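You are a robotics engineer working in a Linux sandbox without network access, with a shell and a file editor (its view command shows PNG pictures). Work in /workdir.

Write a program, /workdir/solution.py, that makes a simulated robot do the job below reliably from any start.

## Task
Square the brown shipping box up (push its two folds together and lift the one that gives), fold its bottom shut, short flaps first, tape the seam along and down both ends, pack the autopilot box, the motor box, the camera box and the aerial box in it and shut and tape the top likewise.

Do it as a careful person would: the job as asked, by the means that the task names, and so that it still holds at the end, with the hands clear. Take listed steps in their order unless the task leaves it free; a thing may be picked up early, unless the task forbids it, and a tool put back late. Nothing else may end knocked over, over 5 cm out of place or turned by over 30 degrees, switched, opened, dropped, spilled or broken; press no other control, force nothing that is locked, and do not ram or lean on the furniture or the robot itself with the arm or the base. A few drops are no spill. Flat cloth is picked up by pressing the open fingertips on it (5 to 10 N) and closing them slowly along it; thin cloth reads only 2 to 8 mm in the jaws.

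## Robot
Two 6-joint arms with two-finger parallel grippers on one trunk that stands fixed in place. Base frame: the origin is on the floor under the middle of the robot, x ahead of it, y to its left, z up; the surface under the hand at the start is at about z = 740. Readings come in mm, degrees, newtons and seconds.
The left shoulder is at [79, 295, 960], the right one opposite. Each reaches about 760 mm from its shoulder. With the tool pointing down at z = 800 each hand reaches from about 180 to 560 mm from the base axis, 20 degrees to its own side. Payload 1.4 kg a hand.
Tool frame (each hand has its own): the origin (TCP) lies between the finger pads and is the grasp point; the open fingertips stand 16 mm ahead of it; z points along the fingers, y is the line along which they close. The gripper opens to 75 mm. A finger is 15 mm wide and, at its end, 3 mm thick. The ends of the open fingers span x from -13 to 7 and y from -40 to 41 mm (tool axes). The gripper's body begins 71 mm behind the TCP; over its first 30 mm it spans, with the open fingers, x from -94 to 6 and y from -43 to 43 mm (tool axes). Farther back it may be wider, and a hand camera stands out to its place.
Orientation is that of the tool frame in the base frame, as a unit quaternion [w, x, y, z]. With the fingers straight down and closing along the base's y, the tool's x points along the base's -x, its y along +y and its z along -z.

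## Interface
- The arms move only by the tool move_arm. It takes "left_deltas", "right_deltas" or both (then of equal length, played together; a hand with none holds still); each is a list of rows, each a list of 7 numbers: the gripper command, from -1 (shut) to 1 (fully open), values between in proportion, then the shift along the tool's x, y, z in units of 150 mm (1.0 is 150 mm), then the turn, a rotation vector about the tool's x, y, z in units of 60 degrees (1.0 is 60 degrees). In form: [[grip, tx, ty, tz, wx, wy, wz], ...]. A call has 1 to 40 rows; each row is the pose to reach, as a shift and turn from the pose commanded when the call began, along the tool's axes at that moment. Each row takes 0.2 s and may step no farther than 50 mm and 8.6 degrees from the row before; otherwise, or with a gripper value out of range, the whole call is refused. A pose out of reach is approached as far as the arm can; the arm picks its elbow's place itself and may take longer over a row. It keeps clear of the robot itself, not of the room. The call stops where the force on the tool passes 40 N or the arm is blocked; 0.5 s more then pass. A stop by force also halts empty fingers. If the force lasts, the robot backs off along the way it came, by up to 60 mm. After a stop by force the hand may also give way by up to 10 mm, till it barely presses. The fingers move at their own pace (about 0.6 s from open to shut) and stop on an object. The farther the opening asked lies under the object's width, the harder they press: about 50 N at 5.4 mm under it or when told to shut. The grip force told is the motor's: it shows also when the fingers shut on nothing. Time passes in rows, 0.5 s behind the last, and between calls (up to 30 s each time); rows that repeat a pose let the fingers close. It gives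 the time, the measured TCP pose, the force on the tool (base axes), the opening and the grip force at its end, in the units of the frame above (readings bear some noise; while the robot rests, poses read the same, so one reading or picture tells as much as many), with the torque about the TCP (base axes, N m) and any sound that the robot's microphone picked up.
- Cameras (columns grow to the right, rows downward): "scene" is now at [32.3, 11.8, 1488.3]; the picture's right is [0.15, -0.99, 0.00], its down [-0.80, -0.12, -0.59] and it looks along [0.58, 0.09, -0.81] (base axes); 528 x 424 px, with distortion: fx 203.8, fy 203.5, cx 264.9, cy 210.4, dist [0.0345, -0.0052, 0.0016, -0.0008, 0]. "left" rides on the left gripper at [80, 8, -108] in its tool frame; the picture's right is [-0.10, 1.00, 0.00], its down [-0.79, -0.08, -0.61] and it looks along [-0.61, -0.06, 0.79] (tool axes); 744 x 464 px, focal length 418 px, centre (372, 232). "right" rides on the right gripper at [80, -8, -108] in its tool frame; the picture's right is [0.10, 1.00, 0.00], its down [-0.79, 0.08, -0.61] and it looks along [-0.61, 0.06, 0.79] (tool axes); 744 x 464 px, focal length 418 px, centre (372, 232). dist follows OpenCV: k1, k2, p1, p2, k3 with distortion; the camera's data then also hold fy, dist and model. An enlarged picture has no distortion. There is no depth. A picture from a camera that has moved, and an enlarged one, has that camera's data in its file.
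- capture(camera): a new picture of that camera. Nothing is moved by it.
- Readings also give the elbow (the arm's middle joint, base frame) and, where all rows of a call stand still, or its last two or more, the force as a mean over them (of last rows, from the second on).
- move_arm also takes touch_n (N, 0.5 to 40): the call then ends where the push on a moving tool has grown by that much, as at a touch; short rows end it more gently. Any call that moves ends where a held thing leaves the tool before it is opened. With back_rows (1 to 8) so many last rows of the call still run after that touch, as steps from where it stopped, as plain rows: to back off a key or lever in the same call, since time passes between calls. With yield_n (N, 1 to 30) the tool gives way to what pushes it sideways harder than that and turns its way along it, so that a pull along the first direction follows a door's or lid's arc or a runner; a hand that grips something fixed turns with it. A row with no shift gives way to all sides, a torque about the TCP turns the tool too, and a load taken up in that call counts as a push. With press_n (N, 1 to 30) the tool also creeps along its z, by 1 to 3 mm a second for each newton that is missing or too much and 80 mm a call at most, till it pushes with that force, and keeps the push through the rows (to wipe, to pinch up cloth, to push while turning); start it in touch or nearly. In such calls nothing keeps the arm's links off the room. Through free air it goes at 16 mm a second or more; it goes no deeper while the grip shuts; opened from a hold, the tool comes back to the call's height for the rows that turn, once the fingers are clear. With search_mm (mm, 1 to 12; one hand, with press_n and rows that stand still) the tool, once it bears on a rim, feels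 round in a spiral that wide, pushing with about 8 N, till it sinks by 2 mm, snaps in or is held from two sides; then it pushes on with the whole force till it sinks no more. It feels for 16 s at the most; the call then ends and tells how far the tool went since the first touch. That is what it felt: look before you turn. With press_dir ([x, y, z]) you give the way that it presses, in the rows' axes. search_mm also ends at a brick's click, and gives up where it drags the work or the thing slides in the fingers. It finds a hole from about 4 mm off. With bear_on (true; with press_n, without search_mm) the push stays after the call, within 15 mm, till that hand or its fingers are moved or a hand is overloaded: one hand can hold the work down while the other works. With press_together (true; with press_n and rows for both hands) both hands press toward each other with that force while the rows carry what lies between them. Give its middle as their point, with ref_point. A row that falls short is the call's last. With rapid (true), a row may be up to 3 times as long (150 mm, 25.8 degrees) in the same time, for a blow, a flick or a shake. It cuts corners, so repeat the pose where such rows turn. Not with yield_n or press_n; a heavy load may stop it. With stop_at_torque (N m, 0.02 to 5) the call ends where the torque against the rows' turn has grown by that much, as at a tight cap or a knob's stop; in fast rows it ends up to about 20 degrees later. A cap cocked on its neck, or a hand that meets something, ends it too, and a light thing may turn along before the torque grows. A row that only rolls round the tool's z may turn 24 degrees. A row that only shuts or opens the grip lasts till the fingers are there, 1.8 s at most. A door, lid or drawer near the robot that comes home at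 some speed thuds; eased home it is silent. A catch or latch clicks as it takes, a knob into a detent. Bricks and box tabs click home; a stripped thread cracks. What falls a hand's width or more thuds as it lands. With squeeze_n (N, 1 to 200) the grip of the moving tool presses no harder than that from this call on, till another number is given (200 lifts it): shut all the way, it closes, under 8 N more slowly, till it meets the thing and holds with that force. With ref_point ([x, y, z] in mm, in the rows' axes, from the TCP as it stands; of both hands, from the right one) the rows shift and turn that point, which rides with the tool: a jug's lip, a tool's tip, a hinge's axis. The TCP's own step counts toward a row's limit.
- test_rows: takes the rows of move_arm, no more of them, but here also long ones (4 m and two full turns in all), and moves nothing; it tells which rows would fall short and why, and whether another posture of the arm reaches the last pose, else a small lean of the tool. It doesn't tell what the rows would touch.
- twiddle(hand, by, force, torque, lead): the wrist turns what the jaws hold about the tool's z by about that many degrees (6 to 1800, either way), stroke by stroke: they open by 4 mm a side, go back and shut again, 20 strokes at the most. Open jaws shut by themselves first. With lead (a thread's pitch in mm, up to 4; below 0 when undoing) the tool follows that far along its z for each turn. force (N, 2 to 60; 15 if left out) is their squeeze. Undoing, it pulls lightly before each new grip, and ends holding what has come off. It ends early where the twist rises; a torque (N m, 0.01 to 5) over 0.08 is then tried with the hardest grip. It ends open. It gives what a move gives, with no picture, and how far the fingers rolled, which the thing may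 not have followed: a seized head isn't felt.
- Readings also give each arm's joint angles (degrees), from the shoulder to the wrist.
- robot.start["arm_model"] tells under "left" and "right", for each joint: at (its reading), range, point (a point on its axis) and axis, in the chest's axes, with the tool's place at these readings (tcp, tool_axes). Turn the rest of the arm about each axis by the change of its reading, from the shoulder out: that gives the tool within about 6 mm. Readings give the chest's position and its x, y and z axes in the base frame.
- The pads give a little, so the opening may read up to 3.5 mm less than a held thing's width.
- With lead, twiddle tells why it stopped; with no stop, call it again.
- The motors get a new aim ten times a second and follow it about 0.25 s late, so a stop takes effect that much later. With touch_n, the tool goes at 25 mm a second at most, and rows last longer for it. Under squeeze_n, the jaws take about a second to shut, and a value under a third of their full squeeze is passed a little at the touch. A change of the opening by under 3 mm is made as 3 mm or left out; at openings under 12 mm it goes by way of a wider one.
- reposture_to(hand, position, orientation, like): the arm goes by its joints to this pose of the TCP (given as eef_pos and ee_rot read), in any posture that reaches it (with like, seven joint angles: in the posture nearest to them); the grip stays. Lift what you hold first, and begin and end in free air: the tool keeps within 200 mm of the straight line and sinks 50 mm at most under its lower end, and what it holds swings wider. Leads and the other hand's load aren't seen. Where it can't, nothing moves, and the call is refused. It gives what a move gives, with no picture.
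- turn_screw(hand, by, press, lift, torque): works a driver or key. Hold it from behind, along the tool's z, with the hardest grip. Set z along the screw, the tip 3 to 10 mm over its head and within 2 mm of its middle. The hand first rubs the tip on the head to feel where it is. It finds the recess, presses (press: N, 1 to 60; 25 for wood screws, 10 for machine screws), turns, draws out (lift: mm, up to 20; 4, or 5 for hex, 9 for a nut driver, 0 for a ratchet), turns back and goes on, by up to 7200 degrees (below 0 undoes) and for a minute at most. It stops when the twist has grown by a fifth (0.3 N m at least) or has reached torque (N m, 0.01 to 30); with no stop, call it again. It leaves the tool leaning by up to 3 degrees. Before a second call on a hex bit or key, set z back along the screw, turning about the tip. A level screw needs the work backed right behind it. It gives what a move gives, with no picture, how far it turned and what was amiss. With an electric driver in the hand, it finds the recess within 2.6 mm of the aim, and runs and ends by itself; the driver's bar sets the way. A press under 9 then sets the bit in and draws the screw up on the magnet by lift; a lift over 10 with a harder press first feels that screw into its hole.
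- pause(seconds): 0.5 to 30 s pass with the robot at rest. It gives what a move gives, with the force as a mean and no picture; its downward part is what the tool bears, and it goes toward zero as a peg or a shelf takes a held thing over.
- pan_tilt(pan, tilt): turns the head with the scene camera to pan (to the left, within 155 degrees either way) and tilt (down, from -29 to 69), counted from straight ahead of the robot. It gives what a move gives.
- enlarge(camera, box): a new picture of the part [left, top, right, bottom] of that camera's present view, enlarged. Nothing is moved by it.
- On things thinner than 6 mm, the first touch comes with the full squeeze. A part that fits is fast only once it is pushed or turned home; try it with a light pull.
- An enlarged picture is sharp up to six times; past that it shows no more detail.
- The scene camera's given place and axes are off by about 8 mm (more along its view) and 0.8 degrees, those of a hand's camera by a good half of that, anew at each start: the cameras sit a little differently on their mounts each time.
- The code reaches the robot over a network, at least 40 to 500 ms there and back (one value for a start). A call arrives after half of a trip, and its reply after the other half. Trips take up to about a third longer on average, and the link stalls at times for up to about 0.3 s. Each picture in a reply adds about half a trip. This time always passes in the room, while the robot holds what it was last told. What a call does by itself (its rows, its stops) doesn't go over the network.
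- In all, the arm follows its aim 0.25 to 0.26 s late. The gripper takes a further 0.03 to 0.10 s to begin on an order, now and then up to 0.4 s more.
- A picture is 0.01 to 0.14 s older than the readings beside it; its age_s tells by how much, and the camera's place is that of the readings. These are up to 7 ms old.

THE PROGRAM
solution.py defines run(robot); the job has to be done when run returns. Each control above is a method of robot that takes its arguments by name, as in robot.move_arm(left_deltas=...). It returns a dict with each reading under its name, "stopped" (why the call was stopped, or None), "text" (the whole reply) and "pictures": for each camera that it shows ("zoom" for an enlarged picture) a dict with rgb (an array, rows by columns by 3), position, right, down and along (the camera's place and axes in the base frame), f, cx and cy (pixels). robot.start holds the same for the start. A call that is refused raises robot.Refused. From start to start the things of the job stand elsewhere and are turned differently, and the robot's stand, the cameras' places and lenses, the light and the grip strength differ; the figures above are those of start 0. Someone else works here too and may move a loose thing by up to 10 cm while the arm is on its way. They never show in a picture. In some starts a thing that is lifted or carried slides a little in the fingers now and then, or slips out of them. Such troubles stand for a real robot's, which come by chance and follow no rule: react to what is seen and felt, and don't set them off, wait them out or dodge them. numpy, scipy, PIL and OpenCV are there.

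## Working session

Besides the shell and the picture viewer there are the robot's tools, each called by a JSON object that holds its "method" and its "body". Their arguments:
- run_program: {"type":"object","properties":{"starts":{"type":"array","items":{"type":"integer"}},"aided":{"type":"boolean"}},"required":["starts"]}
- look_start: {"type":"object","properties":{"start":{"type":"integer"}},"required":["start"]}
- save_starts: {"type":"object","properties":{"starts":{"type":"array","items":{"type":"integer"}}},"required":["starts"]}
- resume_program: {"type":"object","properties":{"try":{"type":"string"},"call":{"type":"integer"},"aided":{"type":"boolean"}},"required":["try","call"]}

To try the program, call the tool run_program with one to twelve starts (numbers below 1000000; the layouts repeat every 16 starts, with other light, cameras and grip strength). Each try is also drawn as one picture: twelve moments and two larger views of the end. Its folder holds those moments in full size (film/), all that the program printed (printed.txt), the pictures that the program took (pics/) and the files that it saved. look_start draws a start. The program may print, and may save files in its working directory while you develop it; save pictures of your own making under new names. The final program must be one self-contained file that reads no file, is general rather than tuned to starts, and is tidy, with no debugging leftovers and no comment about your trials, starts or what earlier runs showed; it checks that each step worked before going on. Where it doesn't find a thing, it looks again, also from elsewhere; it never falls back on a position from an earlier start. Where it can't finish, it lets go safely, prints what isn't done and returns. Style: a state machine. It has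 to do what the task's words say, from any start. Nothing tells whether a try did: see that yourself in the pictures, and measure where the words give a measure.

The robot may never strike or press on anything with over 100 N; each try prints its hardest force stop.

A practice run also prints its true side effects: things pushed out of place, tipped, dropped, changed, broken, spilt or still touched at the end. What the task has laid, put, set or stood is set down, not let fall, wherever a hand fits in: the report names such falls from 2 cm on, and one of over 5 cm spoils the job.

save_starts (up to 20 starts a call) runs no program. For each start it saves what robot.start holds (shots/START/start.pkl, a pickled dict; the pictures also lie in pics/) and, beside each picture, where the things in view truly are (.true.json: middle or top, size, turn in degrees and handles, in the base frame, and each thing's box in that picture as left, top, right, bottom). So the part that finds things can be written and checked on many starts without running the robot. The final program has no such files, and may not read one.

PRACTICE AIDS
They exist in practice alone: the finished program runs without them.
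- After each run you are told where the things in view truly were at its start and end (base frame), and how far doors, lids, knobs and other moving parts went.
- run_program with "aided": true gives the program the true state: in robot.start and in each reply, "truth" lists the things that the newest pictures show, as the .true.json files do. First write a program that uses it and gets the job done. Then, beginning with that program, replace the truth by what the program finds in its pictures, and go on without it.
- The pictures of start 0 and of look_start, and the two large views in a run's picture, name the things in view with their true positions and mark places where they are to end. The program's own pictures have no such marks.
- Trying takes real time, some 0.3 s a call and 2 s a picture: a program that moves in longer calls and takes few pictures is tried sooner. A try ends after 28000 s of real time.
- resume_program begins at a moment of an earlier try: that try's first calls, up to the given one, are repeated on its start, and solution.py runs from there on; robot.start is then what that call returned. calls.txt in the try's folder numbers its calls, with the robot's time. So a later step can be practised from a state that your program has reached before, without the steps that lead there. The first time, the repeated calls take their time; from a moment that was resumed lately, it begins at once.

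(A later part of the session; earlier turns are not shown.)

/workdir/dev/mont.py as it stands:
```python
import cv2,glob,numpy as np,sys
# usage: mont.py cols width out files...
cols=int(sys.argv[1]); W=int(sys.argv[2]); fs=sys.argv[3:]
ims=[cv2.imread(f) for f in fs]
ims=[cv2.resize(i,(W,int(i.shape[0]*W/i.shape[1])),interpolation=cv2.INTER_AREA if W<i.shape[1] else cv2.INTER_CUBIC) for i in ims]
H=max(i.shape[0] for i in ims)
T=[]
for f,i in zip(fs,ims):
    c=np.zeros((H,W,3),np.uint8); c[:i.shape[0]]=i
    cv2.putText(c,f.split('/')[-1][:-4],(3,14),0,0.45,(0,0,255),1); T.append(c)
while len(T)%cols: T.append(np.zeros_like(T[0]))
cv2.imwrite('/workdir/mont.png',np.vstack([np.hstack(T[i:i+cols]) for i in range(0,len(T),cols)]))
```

{"method": "run_program", "body": {"starts": [400,401,402,403,404,405,406,409,410,411,414,415]}}

```text
start 400: the program ran to its end; ended at 1216 s after 693 calls; force stops 0; side effects: none; picture: runs/096_start400/film.png
truly, at the start (base frame, mm): brown shipping box middle [480.0, -45.0, 742.0], turned -90.0 degrees; autopilot box middle [521.0, 154.0, 755.0], turned -159.0 degrees; brown shipping box inside top [435.0, -45.0, 818.0], turned -90.0 degrees; motor box middle [712.0, 251.0, 760.0], turned 121.0 degrees; camera box middle [673.0, 111.0, 757.0], turned 44.0 degrees; aerial box middle [602.0, 276.0, 755.0], turned -121.0 degrees; brown shipping box back bottom flap middle [391.0, -195.0, 751.0], turned to 0.0 degrees (shut 90.0, open 0.0); brown shipping box front bottom flap middle [391.0, -45.0, 742.0], turned to 0.0 degrees (shut 90.0, open 0.0); brown shipping box left bottom flap middle [395.0, -10.0, 748.0], turned to 0.0 degrees (shut 90.0, open 0.0); brown shipping box back wall middle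 [480.0, -195.0, 751.0], turned to 178.0 degrees (shut 90.0, open 0.0); brown shipping box left wall middle [480.0, -10.0, 748.0], turned to 2.0 degrees (shut 90.0, open 0.0); brown shipping box back top flap middle [569.0, -195.0, 751.0], turned to 0.0 degrees (shut 90.0, open 0.0); brown shipping box front top flap middle [569.0, -45.0, 742.0], turned to 0.0 degrees (shut 90.0, open 0.0); brown shipping box left top flap middle [565.0, -10.0, 748.0], turned to 0.0 degrees (shut 90.0, open 0.0)
truly, at the end (base frame, mm): brown shipping box middle [510.0, -54.0, 792.0], turned -39.0 degrees; aerial box middle [533.0, -112.0, 762.0], turned 145.0 degrees
truly, parts that move: brown shipping box back bottom flap turns from 90 (shut) to 0 (open) degrees: 0 at the start, 0 to 90.3 on the way, 90 at the end; brown shipping box front bottom flap turns from 90 (shut) to 0 (open) degrees: 0 at the start, -1.2 to 90.3 on the way, 90 at the end; brown shipping box left bottom flap turns from 90 (shut) to 0 (open) degrees: 0 at the start, -0.4 to 150.7 on the way, 89.7 at the end; brown shipping box back wall turns from 90 (shut) to 0 (open) degrees: 178 at the start, 45 to 178 on the way, 89.7 at the end; brown shipping box left wall turns from 90 (shut) to 0 (open) degrees: 2 at the start, 2 to 135 on the way, 90.3 at the end; brown shipping box back top flap turns from 90 (shut) to 0 (open) degrees: 0 at the start, -10.2 to 90.3 on the way, 89.9 at the end; brown shipping box front top flap turns from 90 (shut) to 0 (open) degrees: 0 at the start, -8 to 90.3 on the way, 90.3 at the end; brown shipping box left top flap turns from 90 (shut) to 0 (open) degrees: 0 at the start, -1.5 to 143.6 on the way, 90 at the end

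start 401: the program ran to its end; ended at 1422 s after 871 calls; force stops 0; side effects: none; picture: runs/096_start401/film.png
truly, at the start (base frame, mm): autopilot box middle [307.0, 15.0, 755.0], turned -75.0 degrees; brown shipping box inside top [377.0, -313.0, 818.0], turned -1.0 degrees; motor box middle [243.0, -93.0, 760.0], turned -96.0 degrees; camera box middle [407.0, 35.0, 757.0], turned 126.0 degrees; aerial box middle [556.0, 53.0, 755.0], turned -120.0 degrees; brown shipping box left bottom flap middle [341.0, -353.0, 748.0], turned to 0.0 degrees (shut 90.0, open 0.0); brown shipping box front bottom flap middle [376.0, -357.0, 742.0], turned to 0.0 degrees (shut 90.0, open 0.0); brown shipping box left wall middle [343.0, -268.0, 748.0], turned to 2.0 degrees (shut 90.0, open 0.0); brown shipping box back bottom flap middle [526.0, -359.0, 751.0], turned to 0.0 degrees (shut 90.0, open 0.0); brown shipping box back wall middle [528.0, -270.0, 751.0], turned to 178.0 degrees (shut 90.0, open 0.0); brown shipping box left top flap middle [344.0, -183.0, 748.0], turned to 0.0 degrees (shut 90.0, open 0.0); brown shipping box front top flap middle [379.0, -179.0, 742.0], turned to 0.0 degrees (shut 90.0, open 0.0); brown shipping box back top flap middle [529.0, -182.0, 751.0], turned to 0.0 degrees (shut 90.0, open 0.0); red tape gun middle [420.0, -653.0, 769.0], turned -20.0 degrees; leaflet middle [775.0, -405.0, 873.0], turned -83.0 degrees
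truly, at the end (base frame, mm): brown shipping box middle [508.0, -58.0, 792.0], turned -39.0 degrees; aerial box middle [530.0, -116.0, 762.0], turned 147.0 degrees
truly, parts that move: brown shipping box left bottom flap turns from 90 (shut) to 0 (open) degrees: 0 at the start, -1.4 to 152.7 on the way, 89.7 at the end; brown shipping box front bottom flap turns from 90 (shut) to 0 (open) degrees: 0 at the start, -0.8 to 90.3 on the way, 90 at the end; brown shipping box left wall turns from 90 (shut) to 0 (open) degrees: 2 at the start, 2 to 135 on the way, 90.4 at the end; brown shipping box back bottom flap turns from 90 (shut) to 0 (open) degrees: 0 at the start, -1.5 to 90.3 on the way, 90 at the end; brown shipping box back wall turns from 90 (shut) to 0 (open) degrees: 178 at the start, 45 to 178 on the way, 89.6 at the end; brown shipping box left top flap turns from 90 (shut) to 0 (open) degrees: 0 at the start, -10.2 to 143.6 on the way, 90 at the end; brown shipping box front top flap turns from 90 (shut) to 0 (open) degrees: 0 at the start, -11.4 to 90.3 on the way, 90.3 at the end; brown shipping box back top flap turns from 90 (shut) to 0 (open) degrees: 0 at the start, -10.5 to 90.3 on the way, 90 at the end
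clear: the camera box is no longer where it was
pack: the motor box does not get to the floor

start 402: the program ran to its end; ended at 1014 s after 662 calls; force stops 0; side effects: none; picture: runs/096_start402/film.png
truly, at the start (base frame, mm): brown shipping box middle [433.0, -257.0, 742.0], turned -90.0 degrees; autopilot box middle [479.0, 141.0, 755.0], turned -3.0 degrees; brown shipping box inside top [389.0, -258.0, 818.0], turned -90.0 degrees; motor box middle [324.0, 155.0, 760.0], turned 19.0 degrees; camera box middle [385.0, -77.0, 757.0], turned 33.0 degrees; aerial box middle [539.0, 46.0, 755.0], turned -146.0 degrees; brown shipping box left bottom flap middle [348.0, -223.0, 748.0], turned to 0.0 degrees (shut 90.0, open 0.0); brown shipping box front bottom flap middle [345.0, -258.0, 742.0], turned to 0.0 degrees (shut 90.0, open 0.0); brown shipping box left wall middle [433.0, -222.0, 748.0], turned to 2.0 degrees (shut 90.0, open 0.0); brown shipping box back bottom flap middle [346.0, -408.0, 751.0], turned to 0.0 degrees (shut 90.0, open 0.0); brown shipping box left top flap middle [518.0, -221.0, 748.0], turned to 0.0 degrees (shut 90.0, open 0.0); brown shipping box back wall middle [435.0, -407.0, 751.0], turned to 178.0 degrees (shut 90.0, open 0.0); brown shipping box front top flap middle [522.0, -257.0, 742.0], turned to 0.0 degrees (shut 90.0, open 0.0); brown shipping box back top flap middle [523.0, -406.0, 751.0], turned to 0.0 degrees (shut 90.0, open 0.0)
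truly, at the end (base frame, mm): brown shipping box middle [515.0, -59.0, 792.0], turned -40.0 degrees; aerial box middle [537.0, -120.0, 762.0], turned 145.0 degrees
truly, parts that move: brown shipping box left bottom flap turns from 90 (shut) to 0 (open) degrees: 0 at the start, -1.2 to 152.5 on the way, 89.7 at the end; brown shipping box front bottom flap turns from 90 (shut) to 0 (open) degrees: 0 at the start, -1.1 to 90.3 on the way, 90 at the end; brown shipping box left wall turns from 90 (shut) to 0 (open) degrees: 2 at the start, 2 to 135 on the way, 90.4 at the end; brown shipping box back bottom flap turns from 90 (shut) to 0 (open) degrees: 0 at the start, 0 to 90.3 on the way, 90 at the end; brown shipping box left top flap turns from 90 (shut) to 0 (open) degrees: 0 at the start, -1.5 to 143.6 on the way, 90 at the end; brown shipping box back wall turns from 90 (shut) to 0 (open) degrees: 178 at the start, 45 to 178 on the way, 89.6 at the end; brown shipping box front top flap turns from 90 (shut) to 0 (open) degrees: 0 at the start, -7.1 to 90.3 on the way, 90.3 at the end; brown shipping box back top flap turns from 90 (shut) to 0 (open) degrees: 0 at the start, -10.1 to 90.3 on the way, 90 at the end

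start 403: the program ran to its end; ended at 1116 s after 687 calls; force stops 0; side effects: none; picture: runs/096_start403/film.png
truly, at the start (base frame, mm): brown shipping box middle [433.0, -64.0, 742.0], turned -90.0 degrees; autopilot box middle [334.0, 151.0, 755.0], turned 113.0 degrees; brown shipping box inside top [389.0, -64.0, 818.0], turned -90.0 degrees; motor box middle [576.0, 230.0, 760.0], turned 79.0 degrees; camera box middle [478.0, 144.0, 757.0], turned 5.0 degrees; aerial box middle [615.0, 132.0, 755.0], turned -86.0 degrees; brown shipping box left bottom flap middle [348.0, -29.0, 748.0], turned to 0.0 degrees (shut 90.0, open 0.0); brown shipping box front bottom flap middle [344.0, -64.0, 742.0], turned to 0.0 degrees (shut 90.0, open 0.0); brown shipping box left wall middle [433.0, -29.0, 748.0], turned to 2.0 degrees (shut 90.0, open 0.0); brown shipping box back bottom flap middle [344.0, -214.0, 751.0], turned to 0.0 degrees (shut 90.0, open 0.0); brown shipping box back wall middle [433.0, -214.0, 751.0], turned to 178.0 degrees (shut 90.0, open 0.0); brown shipping box left top flap middle [518.0, -29.0, 748.0], turned to 0.0 degrees (shut 90.0, open 0.0); brown shipping box front top flap middle [522.0, -64.0, 742.0], turned to 0.0 degrees (shut 90.0, open 0.0); brown shipping box back top flap middle [522.0, -214.0, 751.0], turned to 0.0 degrees (shut 90.0, open 0.0)
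truly, at the end (base frame, mm): brown shipping box middle [510.0, -48.0, 792.0], turned -37.0 degrees; aerial box middle [533.0, -105.0, 762.0], turned 151.0 degrees
truly, parts that move: brown shipping box left bottom flap turns from 90 (shut) to 0 (open) degrees: 0 at the start, -0.1 to 153.4 on the way, 89.7 at the end; brown shipping box front bottom flap turns from 90 (shut) to 0 (open) degrees: 0 at the start, -0.8 to 90.4 on the way, 90 at the end; brown shipping box left wall turns from 90 (shut) to 0 (open) degrees: 2 at the start, 2 to 135 on the way, 90.3 at the end; brown shipping box back bottom flap turns from 90 (shut) to 0 (open) degrees: 0 at the start, 0 to 90.4 on the way, 90 at the end; brown shipping box back wall turns from 90 (shut) to 0 (open) degrees: 178 at the start, 45 to 178 on the way, 89.7 at the end; brown shipping box left top flap turns from 90 (shut) to 0 (open) degrees: 0 at the start, -1.5 to 143.6 on the way, 90 at the end; brown shipping box front top flap turns from 90 (shut) to 0 (open) degrees: 0 at the start, -7.4 to 90.3 on the way, 90.3 at the end; brown shipping box back top flap turns from 90 (shut) to 0 (open) degrees: 0 at the start, -11.1 to 90.3 on the way, 90 at the end

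start 404: the program ran to its end; ended at 1048 s after 639 calls; force stops 0; side effects: none; picture: runs/096_start404/film.png
truly, at the start (base frame, mm): brown shipping box middle [406.0, -73.0, 742.0], turned -60.0 degrees; autopilot box middle [319.0, 166.0, 755.0], turned 80.0 degrees; brown shipping box inside top [367.0, -96.0, 818.0], turned -60.0 degrees; motor box middle [428.0, 308.0, 760.0], turned 86.0 degrees; camera box middle [342.0, 288.0, 757.0], turned -178.0 degrees; aerial box middle [480.0, 168.0, 755.0], turned -115.0 degrees; brown shipping box left bottom flap middle [315.0, -86.0, 748.0], turned to 0.0 degrees (shut 90.0, open 0.0); brown shipping box front bottom flap middle [329.0, -118.0, 742.0], turned to 0.0 degrees (shut 90.0, open 0.0); brown shipping box left wall middle [388.0, -43.0, 748.0], turned to 2.0 degrees (shut 90.0, open 0.0); brown shipping box left top flap middle [461.0, 0.0, 748.0], turned to 0.0 degrees (shut 90.0, open 0.0); brown shipping box back bottom flap middle [405.0, -247.0, 751.0], turned to 0.0 degrees (shut 90.0, open 0.0); brown shipping box front top flap middle [482.0, -28.0, 742.0], turned to 0.0 degrees (shut 90.0, open 0.0); brown shipping box back wall middle [482.0, -202.0, 751.0], turned to 178.0 degrees (shut 90.0, open 0.0); brown shipping box back top flap middle [558.0, -157.0, 751.0], turned to 0.0 degrees (shut 90.0, open 0.0)
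truly, at the end (base frame, mm): brown shipping box middle [512.0, -54.0, 792.0], turned -39.0 degrees; aerial box middle [533.0, -113.0, 762.0], turned 145.0 degrees
truly, parts that move: brown shipping box left bottom flap turns from 90 (shut) to 0 (open) degrees: 0 at the start, -0.1 to 152.7 on the way, 89.7 at the end; brown shipping box front bottom flap turns from 90 (shut) to 0 (open) degrees: 0 at the start, -0.8 to 90.3 on the way, 90 at the end; brown shipping box left wall turns from 90 (shut) to 0 (open) degrees: 2 at the start, 2 to 135 on the way, 90.3 at the end; brown shipping box left top flap turns from 90 (shut) to 0 (open) degrees: 0 at the start, -1.4 to 143.6 on the way, 90 at the end; brown shipping box back bottom flap turns from 90 (shut) to 0 (open) degrees: 0 at the start, 0 to 90.3 on the way, 90 at the end; brown shipping box front top flap turns from 90 (shut) to 0 (open) degrees: 0 at the start, -7.1 to 90.3 on the way, 90.3 at the end; brown shipping box back wall turns from 90 (shut) to 0 (open) degrees: 178 at the start, 45 to 178 on the way, 89.7 at the end; brown shipping box back top flap turns from 90 (shut) to 0 (open) degrees: 0 at the start, -9.9 to 90.3 on the way, 90 at the end
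pack: the aerial box is no longer where it was
stow_gun: a move was stopped: stopped in row 5 (right hand): the held thing left the tool; the commanded pose is now the measured one

start 405: the program ran to its end; ended at 1159 s after 697 calls; force stops 0; side effects: none; picture: runs/096_start405/film.png
truly, at the start (base frame, mm): brown shipping box middle [365.0, -161.0, 742.0], turned -78.0 degrees; autopilot box middle [351.0, 182.0, 755.0], turned -93.0 degrees; brown shipping box inside top [321.0, -170.0, 818.0], turned -78.0 degrees; motor box middle [647.0, 126.0, 760.0], turned 15.0 degrees; camera box middle [528.0, 95.0, 757.0], turned -65.0 degrees; aerial box middle [477.0, 302.0, 755.0], turned -38.0 degrees; brown shipping box left bottom flap middle [274.0, -144.0, 748.0], turned to 0.0 degrees (shut 90.0, open 0.0); brown shipping box left wall middle [358.0, -126.0, 748.0], turned to 2.0 degrees (shut 90.0, open 0.0); brown shipping box front bottom flap middle [278.0, -179.0, 742.0], turned to 0.0 degrees (shut 90.0, open 0.0); brown shipping box left top flap middle [441.0, -109.0, 748.0], turned to 0.0 degrees (shut 90.0, open 0.0); brown shipping box front top flap middle [452.0, -142.0, 742.0], turned to 0.0 degrees (shut 90.0, open 0.0); brown shipping box back bottom flap middle [309.0, -326.0, 751.0], turned to 0.0 degrees (shut 90.0, open 0.0); brown shipping box back wall middle [396.0, -307.0, 751.0], turned to 178.0 degrees (shut 90.0, open 0.0); brown shipping box back top flap middle [483.0, -289.0, 751.0], turned to 0.0 degrees (shut 90.0, open 0.0)
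truly, at the end (base frame, mm): brown shipping box middle [512.0, -57.0, 792.0], turned -39.0 degrees; aerial box middle [535.0, -118.0, 762.0], turned -33.0 degrees; red tape gun middle [452.0, -541.0, 769.0], turned 0.0 degrees
truly, parts that move: brown shipping box left bottom flap turns from 90 (shut) to 0 (open) degrees: 0 at the start, -1.3 to 150.5 on the way, 89.7 at the end; brown shipping box left wall turns from 90 (shut) to 0 (open) degrees: 2 at the start, 2 to 135 on the way, 90.2 at the end; brown shipping box front bottom flap turns from 90 (shut) to 0 (open) degrees: 0 at the start, -1 to 90.4 on the way, 90 at the end; brown shipping box left top flap turns from 90 (shut) to 0 (open) degrees: 0 at the start, -1.5 to 143.2 on the way, 90 at the end; brown shipping box front top flap turns from 90 (shut) to 0 (open) degrees: 0 at the start, -8.2 to 90.3 on the way, 90.3 at the end; brown shipping box back bottom flap turns from 90 (shut) to 0 (open) degrees: 0 at the start, 0 to 90.4 on the way, 90 at the end; brown shipping box back wall turns from 90 (shut) to 0 (open) degrees: 178 at the start, 45 to 178 on the way, 89.8 at the end; brown shipping box back top flap turns from 90 (shut) to 0 (open) degrees: 0 at the start, -10.3 to 90.3 on the way, 89.9 at the end
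pack: the motor box is no longer where it was
pack: the motor box is no longer where it was
pack: the camera box does not get to the floor

start 406: the program ran to its end; ended at 1375 s after 821 calls; force stops 0; side effects: none; picture: runs/096_start406/film.png
truly, at the start (base frame, mm): autopilot box middle [461.0, -108.0, 755.0], turned 83.0 degrees; brown shipping box inside top [236.0, -174.0, 818.0], turned -76.0 degrees; motor box middle [404.0, 94.0, 760.0], turned 108.0 degrees; camera box middle [302.0, 110.0, 757.0], turned 57.0 degrees; aerial box middle [573.0, 82.0, 755.0], turned -11.0 degrees; brown shipping box back wall middle [314.0, -309.0, 751.0], turned to 178.0 degrees (shut 90.0, open 0.0); brown shipping box back top flap middle [401.0, -288.0, 751.0], turned to 0.0 degrees (shut 90.0, open 0.0); brown shipping box front top flap middle [365.0, -143.0, 742.0], turned to 0.0 degrees (shut 90.0, open 0.0); brown shipping box left wall middle [271.0, -129.0, 748.0], turned to 2.0 degrees (shut 90.0, open 0.0); brown shipping box left top flap middle [353.0, -109.0, 748.0], turned to 0.0 degrees (shut 90.0, open 0.0); brown shipping box back bottom flap middle [228.0, -330.0, 751.0], turned to 0.0 degrees (shut 90.0, open 0.0); brown shipping box front bottom flap middle [193.0, -184.0, 742.0], turned to 0.0 degrees (shut 90.0, open 0.0); brown shipping box left bottom flap middle [188.0, -149.0, 748.0], turned to 0.0 degrees (shut 90.0, open 0.0); red tape gun middle [417.0, -525.0, 769.0], turned -4.0 degrees; leaflet middle [699.0, -212.0, 873.0], turned -78.0 degrees
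truly, at the end (base frame, mm): brown shipping box middle [500.0, -49.0, 792.0], turned -37.0 degrees; aerial box middle [526.0, -105.0, 762.0], turned -33.0 degrees; red tape gun middle [422.0, -532.0, 769.0], turned -3.0 degrees
truly, parts that move: brown shipping box back wall turns from 90 (shut) to 0 (open) degrees: 178 at the start, 45 to 178 on the way, 89.7 at the end; brown shipping box back top flap turns from 90 (shut) to 0 (open) degrees: 0 at the start, -9.9 to 90.3 on the way, 89.9 at the end; brown shipping box front top flap turns from 90 (shut) to 0 (open) degrees: 0 at the start, -7.9 to 90.3 on the way, 90.3 at the end; brown shipping box left wall turns from 90 (shut) to 0 (open) degrees: 2 at the start, 2 to 135 on the way, 90.3 at the end; brown shipping box left top flap turns from 90 (shut) to 0 (open) degrees: 0 at the start, -1.5 to 143.6 on the way, 90 at the end; brown shipping box back bottom flap turns from 90 (shut) to 0 (open) degrees: 0 at the start, 0 to 90.4 on the way, 90 at the end; brown shipping box front bottom flap turns from 90 (shut) to 0 (open) degrees: 0 at the start, -0.1 to 90.4 on the way, 90 at the end; brown shipping box left bottom flap turns from 90 (shut) to 0 (open) degrees: 0 at the start, -0.9 to 152.5 on the way, 89.7 at the end
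tape: the tape does not reach down the far wall
tape: the tape does not reach down the far wall

start 409: the program ran to its end; ended at 1222 s after 690 calls; force stops 0; side effects: none; picture: runs/096_start409/film.png
truly, at the start (base frame, mm): brown shipping box middle [439.0, -217.0, 742.0], turned -60.0 degrees; autopilot box middle [618.0, 56.0, 755.0], turned 27.0 degrees; brown shipping box inside top [400.0, -239.0, 818.0], turned -60.0 degrees; motor box middle [471.0, -26.0, 760.0], turned -90.0 degrees; camera box middle [331.0, 7.0, 757.0], turned -120.0 degrees; aerial box middle [367.0, 169.0, 755.0], turned 8.0 degrees; brown shipping box left bottom flap middle [348.0, -229.0, 748.0], turned to 0.0 degrees (shut 90.0, open 0.0); brown shipping box front bottom flap middle [362.0, -261.0, 742.0], turned to 0.0 degrees (shut 90.0, open 0.0); brown shipping box left wall middle [422.0, -187.0, 748.0], turned to 2.0 degrees (shut 90.0, open 0.0); brown shipping box left top flap middle [495.0, -144.0, 748.0], turned to 0.0 degrees (shut 90.0, open 0.0); brown shipping box back bottom flap middle [437.0, -391.0, 751.0], turned to 0.0 degrees (shut 90.0, open 0.0); brown shipping box front top flap middle [516.0, -173.0, 742.0], turned to 0.0 degrees (shut 90.0, open 0.0); brown shipping box back wall middle [514.0, -347.0, 751.0], turned to 178.0 degrees (shut 90.0, open 0.0); brown shipping box back top flap middle [591.0, -303.0, 751.0], turned to 0.0 degrees (shut 90.0, open 0.0)
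truly, at the end (base frame, mm): brown shipping box middle [511.0, -56.0, 792.0], turned -39.0 degrees; aerial box middle [530.0, -118.0, 762.0], turned -35.0 degrees
truly, parts that move: brown shipping box left bottom flap turns from 90 (shut) to 0 (open) degrees: 0 at the start, -0.7 to 153.1 on the way, 89.7 at the end; brown shipping box front bottom flap turns from 90 (shut) to 0 (open) degrees: 0 at the start, -0.1 to 90.4 on the way, 90 at the end; brown shipping box left wall turns from 90 (shut) to 0 (open) degrees: 2 at the start, 2 to 135 on the way, 90.4 at the end; brown shipping box left top flap turns from 90 (shut) to 0 (open) degrees: 0 at the start, -1.5 to 143.6 on the way, 90 at the end; brown shipping box back bottom flap turns from 90 (shut) to 0 (open) degrees: 0 at the start, -0.2 to 90.4 on the way, 90 at the end; brown shipping box front top flap turns from 90 (shut) to 0 (open) degrees: 0 at the start, -7.9 to 90.3 on the way, 90.3 at the end; brown shipping box back wall turns from 90 (shut) to 0 (open) degrees: 178 at the start, 45 to 178 on the way, 89.6 at the end; brown shipping box back top flap turns from 90 (shut) to 0 (open) degrees: 0 at the start, -11.1 to 90.3 on the way, 89.9 at the end

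start 410: the program ran to its end; ended at 1128 s after 676 calls; force stops 0; side effects: none; picture: runs/096_start410/film.png
truly, at the start (base frame, mm): autopilot box middle [303.0, 138.0, 755.0], turned -158.0 degrees; brown shipping box inside top [340.0, -159.0, 818.0], turned -5.0 degrees; motor box middle [379.0, 233.0, 760.0], turned -9.0 degrees; camera box middle [422.0, 124.0, 757.0], turned -176.0 degrees; aerial box middle [539.0, 126.0, 755.0], turned 7.0 degrees; brown shipping box left wall middle [309.0, -111.0, 748.0], turned to 2.0 degrees (shut 90.0, open 0.0); brown shipping box left bottom flap middle [301.0, -196.0, 748.0], turned to 0.0 degrees (shut 90.0, open 0.0); brown shipping box left top flap middle [317.0, -26.0, 748.0], turned to 0.0 degrees (shut 90.0, open 0.0); brown shipping box front bottom flap middle [336.0, -203.0, 742.0], turned to 0.0 degrees (shut 90.0, open 0.0); brown shipping box front top flap middle [352.0, -26.0, 742.0], turned to 0.0 degrees (shut 90.0, open 0.0); brown shipping box back wall middle [493.0, -128.0, 751.0], turned to 178.0 degrees (shut 90.0, open 0.0); brown shipping box back bottom flap middle [485.0, -217.0, 751.0], turned to 0.0 degrees (shut 90.0, open 0.0); brown shipping box back top flap middle [502.0, -40.0, 751.0], turned to 0.0 degrees (shut 90.0, open 0.0); brown shipping box right top flap middle [536.0, -47.0, 744.0], turned to -0.0 degrees (shut 90.0, open 0.0); red tape gun middle [414.0, -470.0, 769.0], turned -10.0 degrees
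truly, at the end (base frame, mm): brown shipping box middle [496.0, -53.0, 792.0], turned -36.0 degrees; aerial box middle [521.0, -107.0, 762.0], turned -27.0 degrees; red tape gun middle [416.0, -471.0, 769.0], turned -8.0 degrees
truly, parts that move: brown shipping box left wall turns from 90 (shut) to 0 (open) degrees: 2 at the start, 2 to 135 on the way, 90.2 at the end; brown shipping box left bottom flap turns from 90 (shut) to 0 (open) degrees: 0 at the start, -1.5 to 152.5 on the way, 89.7 at the end; brown shipping box left top flap turns from 90 (shut) to 0 (open) degrees: 0 at the start, -1.5 to 143.1 on the way, 90 at the end; brown shipping box front bottom flap turns from 90 (shut) to 0 (open) degrees: 0 at the start, 0 to 90.3 on the way, 90 at the end; brown shipping box front top flap turns from 90 (shut) to 0 (open) degrees: 0 at the start, -7.7 to 90.3 on the way, 90.3 at the end; brown shipping box back wall turns from 90 (shut) to 0 (open) degrees: 178 at the start, 45 to 178 on the way, 89.8 at the end; brown shipping box back bottom flap turns from 90 (shut) to 0 (open) degrees: 0 at the start, -1.1 to 90.4 on the way, 90 at the end; brown shipping box back top flap turns from 90 (shut) to 0 (open) degrees: 0 at the start, -10.6 to 90.3 on the way, 89.9 at the end

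start 411: the program ran to its end; ended at 1092 s after 704 calls; force stops 1, the hardest at 40 N; side effects: none; picture: runs/096_start411/film.png
truly, at the start (base frame, mm): brown shipping box middle [420.0, -237.0, 742.0], turned -101.0 degrees; autopilot box middle [427.0, 19.0, 755.0], turned -172.0 degrees; brown shipping box inside top [377.0, -229.0, 818.0], turned -101.0 degrees; motor box middle [641.0, 4.0, 760.0], turned -121.0 degrees; camera box middle [499.0, 112.0, 757.0], turned 165.0 degrees; aerial box middle [611.0, 157.0, 755.0], turned -99.0 degrees; brown shipping box front bottom flap middle [333.0, -221.0, 742.0], turned to 0.0 degrees (shut 90.0, open 0.0); brown shipping box left bottom flap middle [343.0, -187.0, 748.0], turned to 0.0 degrees (shut 90.0, open 0.0); brown shipping box back bottom flap middle [305.0, -368.0, 751.0], turned to 0.0 degrees (shut 90.0, open 0.0); brown shipping box left wall middle [427.0, -203.0, 748.0], turned to 2.0 degrees (shut 90.0, open 0.0); brown shipping box back wall middle [392.0, -384.0, 751.0], turned to 178.0 degrees (shut 90.0, open 0.0); brown shipping box left top flap middle [510.0, -218.0, 748.0], turned to 0.0 degrees (shut 90.0, open 0.0); brown shipping box front top flap middle [508.0, -254.0, 742.0], turned to 0.0 degrees (shut 90.0, open 0.0); brown shipping box back top flap middle [480.0, -401.0, 751.0], turned to 0.0 degrees (shut 90.0, open 0.0)
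truly, at the end (base frame, mm): brown shipping box middle [501.0, -54.0, 792.0], turned -37.0 degrees; aerial box middle [526.0, -110.0, 762.0], turned 146.0 degrees
truly, parts that move: brown shipping box front bottom flap turns from 90 (shut) to 0 (open) degrees: 0 at the start, -0.8 to 90.3 on the way, 90 at the end; brown shipping box left bottom flap turns from 90 (shut) to 0 (open) degrees: 0 at the start, -0.9 to 152.4 on the way, 89.7 at the end; brown shipping box back bottom flap turns from 90 (shut) to 0 (open) degrees: 0 at the start, 0 to 90.3 on the way, 90 at the end; brown shipping box left wall turns from 90 (shut) to 0 (open) degrees: 2 at the start, 2 to 135 on the way, 90.3 at the end; brown shipping box back wall turns from 90 (shut) to 0 (open) degrees: 178 at the start, 45 to 178 on the way, 89.7 at the end; brown shipping box left top flap turns from 90 (shut) to 0 (open) degrees: 0 at the start, -1.5 to 143.5 on the way, 90 at the end; brown shipping box front top flap turns from 90 (shut) to 0 (open) degrees: 0 at the start, -8.2 to 90.3 on the way, 90.3 at the end; brown shipping box back top flap turns from 90 (shut) to 0 (open) degrees: 0 at the start, -10.8 to 90.3 on the way, 90 at the end
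clear: a move was stopped: stopped in row 2 (left hand): the force on the tool passed its limit at 40 N (the readings are from after the stop); the commanded pose is now the measured one

start 414: the program ran to its end; ended at 1147 s after 726 calls; force stops 0; side effects: none; picture: runs/096_start414/film.png
truly, at the start (base frame, mm): brown shipping box middle [536.0, -253.0, 742.0], turned -109.0 degrees; autopilot box middle [379.0, 40.0, 755.0], turned -156.0 degrees; brown shipping box inside top [494.0, -239.0, 818.0], turned -109.0 degrees; motor box middle [500.0, 53.0, 760.0], turned 118.0 degrees; camera box middle [338.0, -90.0, 757.0], turned -161.0 degrees; aerial box middle [565.0, 204.0, 755.0], turned -149.0 degrees; brown shipping box back bottom flap middle [402.0, -365.0, 751.0], turned to 0.0 degrees (shut 90.0, open 0.0); brown shipping box front bottom flap middle [452.0, -224.0, 742.0], turned to 0.0 degrees (shut 90.0, open 0.0); brown shipping box left bottom flap middle [467.0, -192.0, 748.0], turned to 0.0 degrees (shut 90.0, open 0.0); brown shipping box back wall middle [486.0, -395.0, 751.0], turned to 178.0 degrees (shut 90.0, open 0.0); brown shipping box left wall middle [547.0, -220.0, 748.0], turned to 2.0 degrees (shut 90.0, open 0.0); brown shipping box back top flap middle [570.0, -424.0, 751.0], turned to 0.0 degrees (shut 90.0, open 0.0); brown shipping box front top flap middle [620.0, -283.0, 742.0], turned to 0.0 degrees (shut 90.0, open 0.0); brown shipping box left top flap middle [627.0, -249.0, 748.0], turned to 0.0 degrees (shut 90.0, open 0.0)
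truly, at the end (base frame, mm): brown shipping box middle [511.0, -55.0, 792.0], turned -38.0 degrees; aerial box middle [533.0, -114.0, 762.0], turned 147.0 degrees
truly, parts that move: brown shipping box back bottom flap turns from 90 (shut) to 0 (open) degrees: 0 at the start, 0 to 90.3 on the way, 90 at the end; brown shipping box front bottom flap turns from 90 (shut) to 0 (open) degrees: 0 at the start, -1.3 to 90.3 on the way, 90 at the end; brown shipping box left bottom flap turns from 90 (shut) to 0 (open) degrees: 0 at the start, -0.4 to 153.3 on the way, 89.7 at the end; brown shipping box back wall turns from 90 (shut) to 0 (open) degrees: 178 at the start, 45 to 178 on the way, 89.6 at the end; brown shipping box left wall turns from 90 (shut) to 0 (open) degrees: 2 at the start, 2 to 135 on the way, 90.4 at the end; brown shipping box back top flap turns from 90 (shut) to 0 (open) degrees: 0 at the start, -9.9 to 90.3 on the way, 89.9 at the end; brown shipping box front top flap turns from 90 (shut) to 0 (open) degrees: 0 at the start, -7.4 to 90.3 on the way, 90.3 at the end; brown shipping box left top flap turns from 90 (shut) to 0 (open) degrees: 0 at the start, -1.5 to 143.6 on the way, 90 at the end
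clear: the motor box is no longer where it was

start 415: the program ran to its end; ended at 1183 s after 704 calls; force stops 0; side effects: none; picture: runs/096_start415/film.png
truly, at the start (base frame, mm): brown shipping box middle [523.0, -105.0, 742.0], turned -96.0 degrees; autopilot box middle [482.0, 142.0, 755.0], turned -44.0 degrees; brown shipping box inside top [479.0, -101.0, 818.0], turned -96.0 degrees; motor box middle [442.0, 344.0, 760.0], turned -57.0 degrees; camera box middle [638.0, 44.0, 757.0], turned 52.0 degrees; aerial box middle [656.0, 183.0, 755.0], turned 163.0 degrees; brown shipping box front bottom flap middle [435.0, -97.0, 742.0], turned to 0.0 degrees (shut 90.0, open 0.0); brown shipping box left bottom flap middle [442.0, -62.0, 748.0], turned to 0.0 degrees (shut 90.0, open 0.0); brown shipping box back bottom flap middle [420.0, -246.0, 751.0], turned to 0.0 degrees (shut 90.0, open 0.0); brown shipping box right bottom flap middle [421.0, -281.0, 744.0], turned to -0.0 degrees (shut 90.0, open 0.0); brown shipping box left wall middle [527.0, -71.0, 748.0], turned to 2.0 degrees (shut 90.0, open 0.0); brown shipping box back wall middle [509.0, -255.0, 751.0], turned to 178.0 degrees (shut 90.0, open 0.0); brown shipping box left top flap middle [611.0, -79.0, 748.0], turned to 0.0 degrees (shut 90.0, open 0.0); brown shipping box front top flap middle [612.0, -114.0, 742.0], turned to 0.0 degrees (shut 90.0, open 0.0); brown shipping box back top flap middle [597.0, -263.0, 751.0], turned to 0.0 degrees (shut 90.0, open 0.0)
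truly, at the end (base frame, mm): brown shipping box middle [466.0, 25.0, 792.0], turned -90.0 degrees; autopilot box middle [428.0, 70.0, 762.0], turned -97.0 degrees; aerial box middle [430.0, -29.0, 762.0], turned 97.0 degrees
truly, parts that move: brown shipping box front bottom flap turns from 90 (shut) to 0 (open) degrees: 0 at the start, 0 to 90.3 on the way, 90 at the end; brown shipping box left bottom flap turns from 90 (shut) to 0 (open) degrees: 0 at the start, -0.6 to 150.5 on the way, 89.7 at the end; brown shipping box back bottom flap turns from 90 (shut) to 0 (open) degrees: 0 at the start, 0 to 90.3 on the way, 90 at the end; brown shipping box right bottom flap turns from 90 (shut) to 0 (open) degrees: -0 at the start, -0.6 to 151.2 on the way, 89.7 at the end; brown shipping box left wall turns from 90 (shut) to 0 (open) degrees: 2 at the start, 2 to 135 on the way, 87.9 at the end; brown shipping box back wall turns from 90 (shut) to 0 (open) degrees: 178 at the start, 45 to 178 on the way, 92.1 at the end; brown shipping box left top flap turns from 90 (shut) to 0 (open) degrees: 0 at the start, -1.5 to 143.5 on the way, 84.3 at the end; brown shipping box front top flap turns from 90 (shut) to 0 (open) degrees: 0 at the start, -8.2 to 6.9 on the way, -1.1 at the end
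check_tape: a move was stopped: stopped in row 3 (right hand): the held thing left the tool; the commanded pose is now the measured one
ready_gun: the tape gun has been moved
ready_gun: the tape gun has been moved
ready_gun: the tape gun was missed
ready_gun: the tape gun was missed
ready_gun: the tape gun was missed
ready_gun: the tape gun was missed
ready_gun: the tape gun was missed
ready_gun: the tape gun was missed
ready_gun: the tape gun was missed
not done: shut its top, tape its top, put the tape gun back
```

```bash
cd /workdir; f=""; for d in runs/096_start*; do f="$f $(ls $d/pics/*zoom*.png | sort -V | tail -1)"; done; echo $f; python3 dev/mont.py 4 480 $f
```

```text
runs/096_start400/pics/751_zoom.png runs/096_start401/pics/932_zoom.png runs/096_start402/pics/717_zoom.png runs/096_start403/pics/743_zoom.png runs/096_start404/pics/695_zoom.png runs/096_start405/pics/755_zoom.png runs/096_start406/pics/881_zoom.png runs/096_start409/pics/747_zoom.png runs/096_start410/pics/733_zoom.png runs/096_start411/pics/763_zoom.png runs/096_start414/pics/784_zoom.png runs/096_start415/pics/748_zoom.png
```

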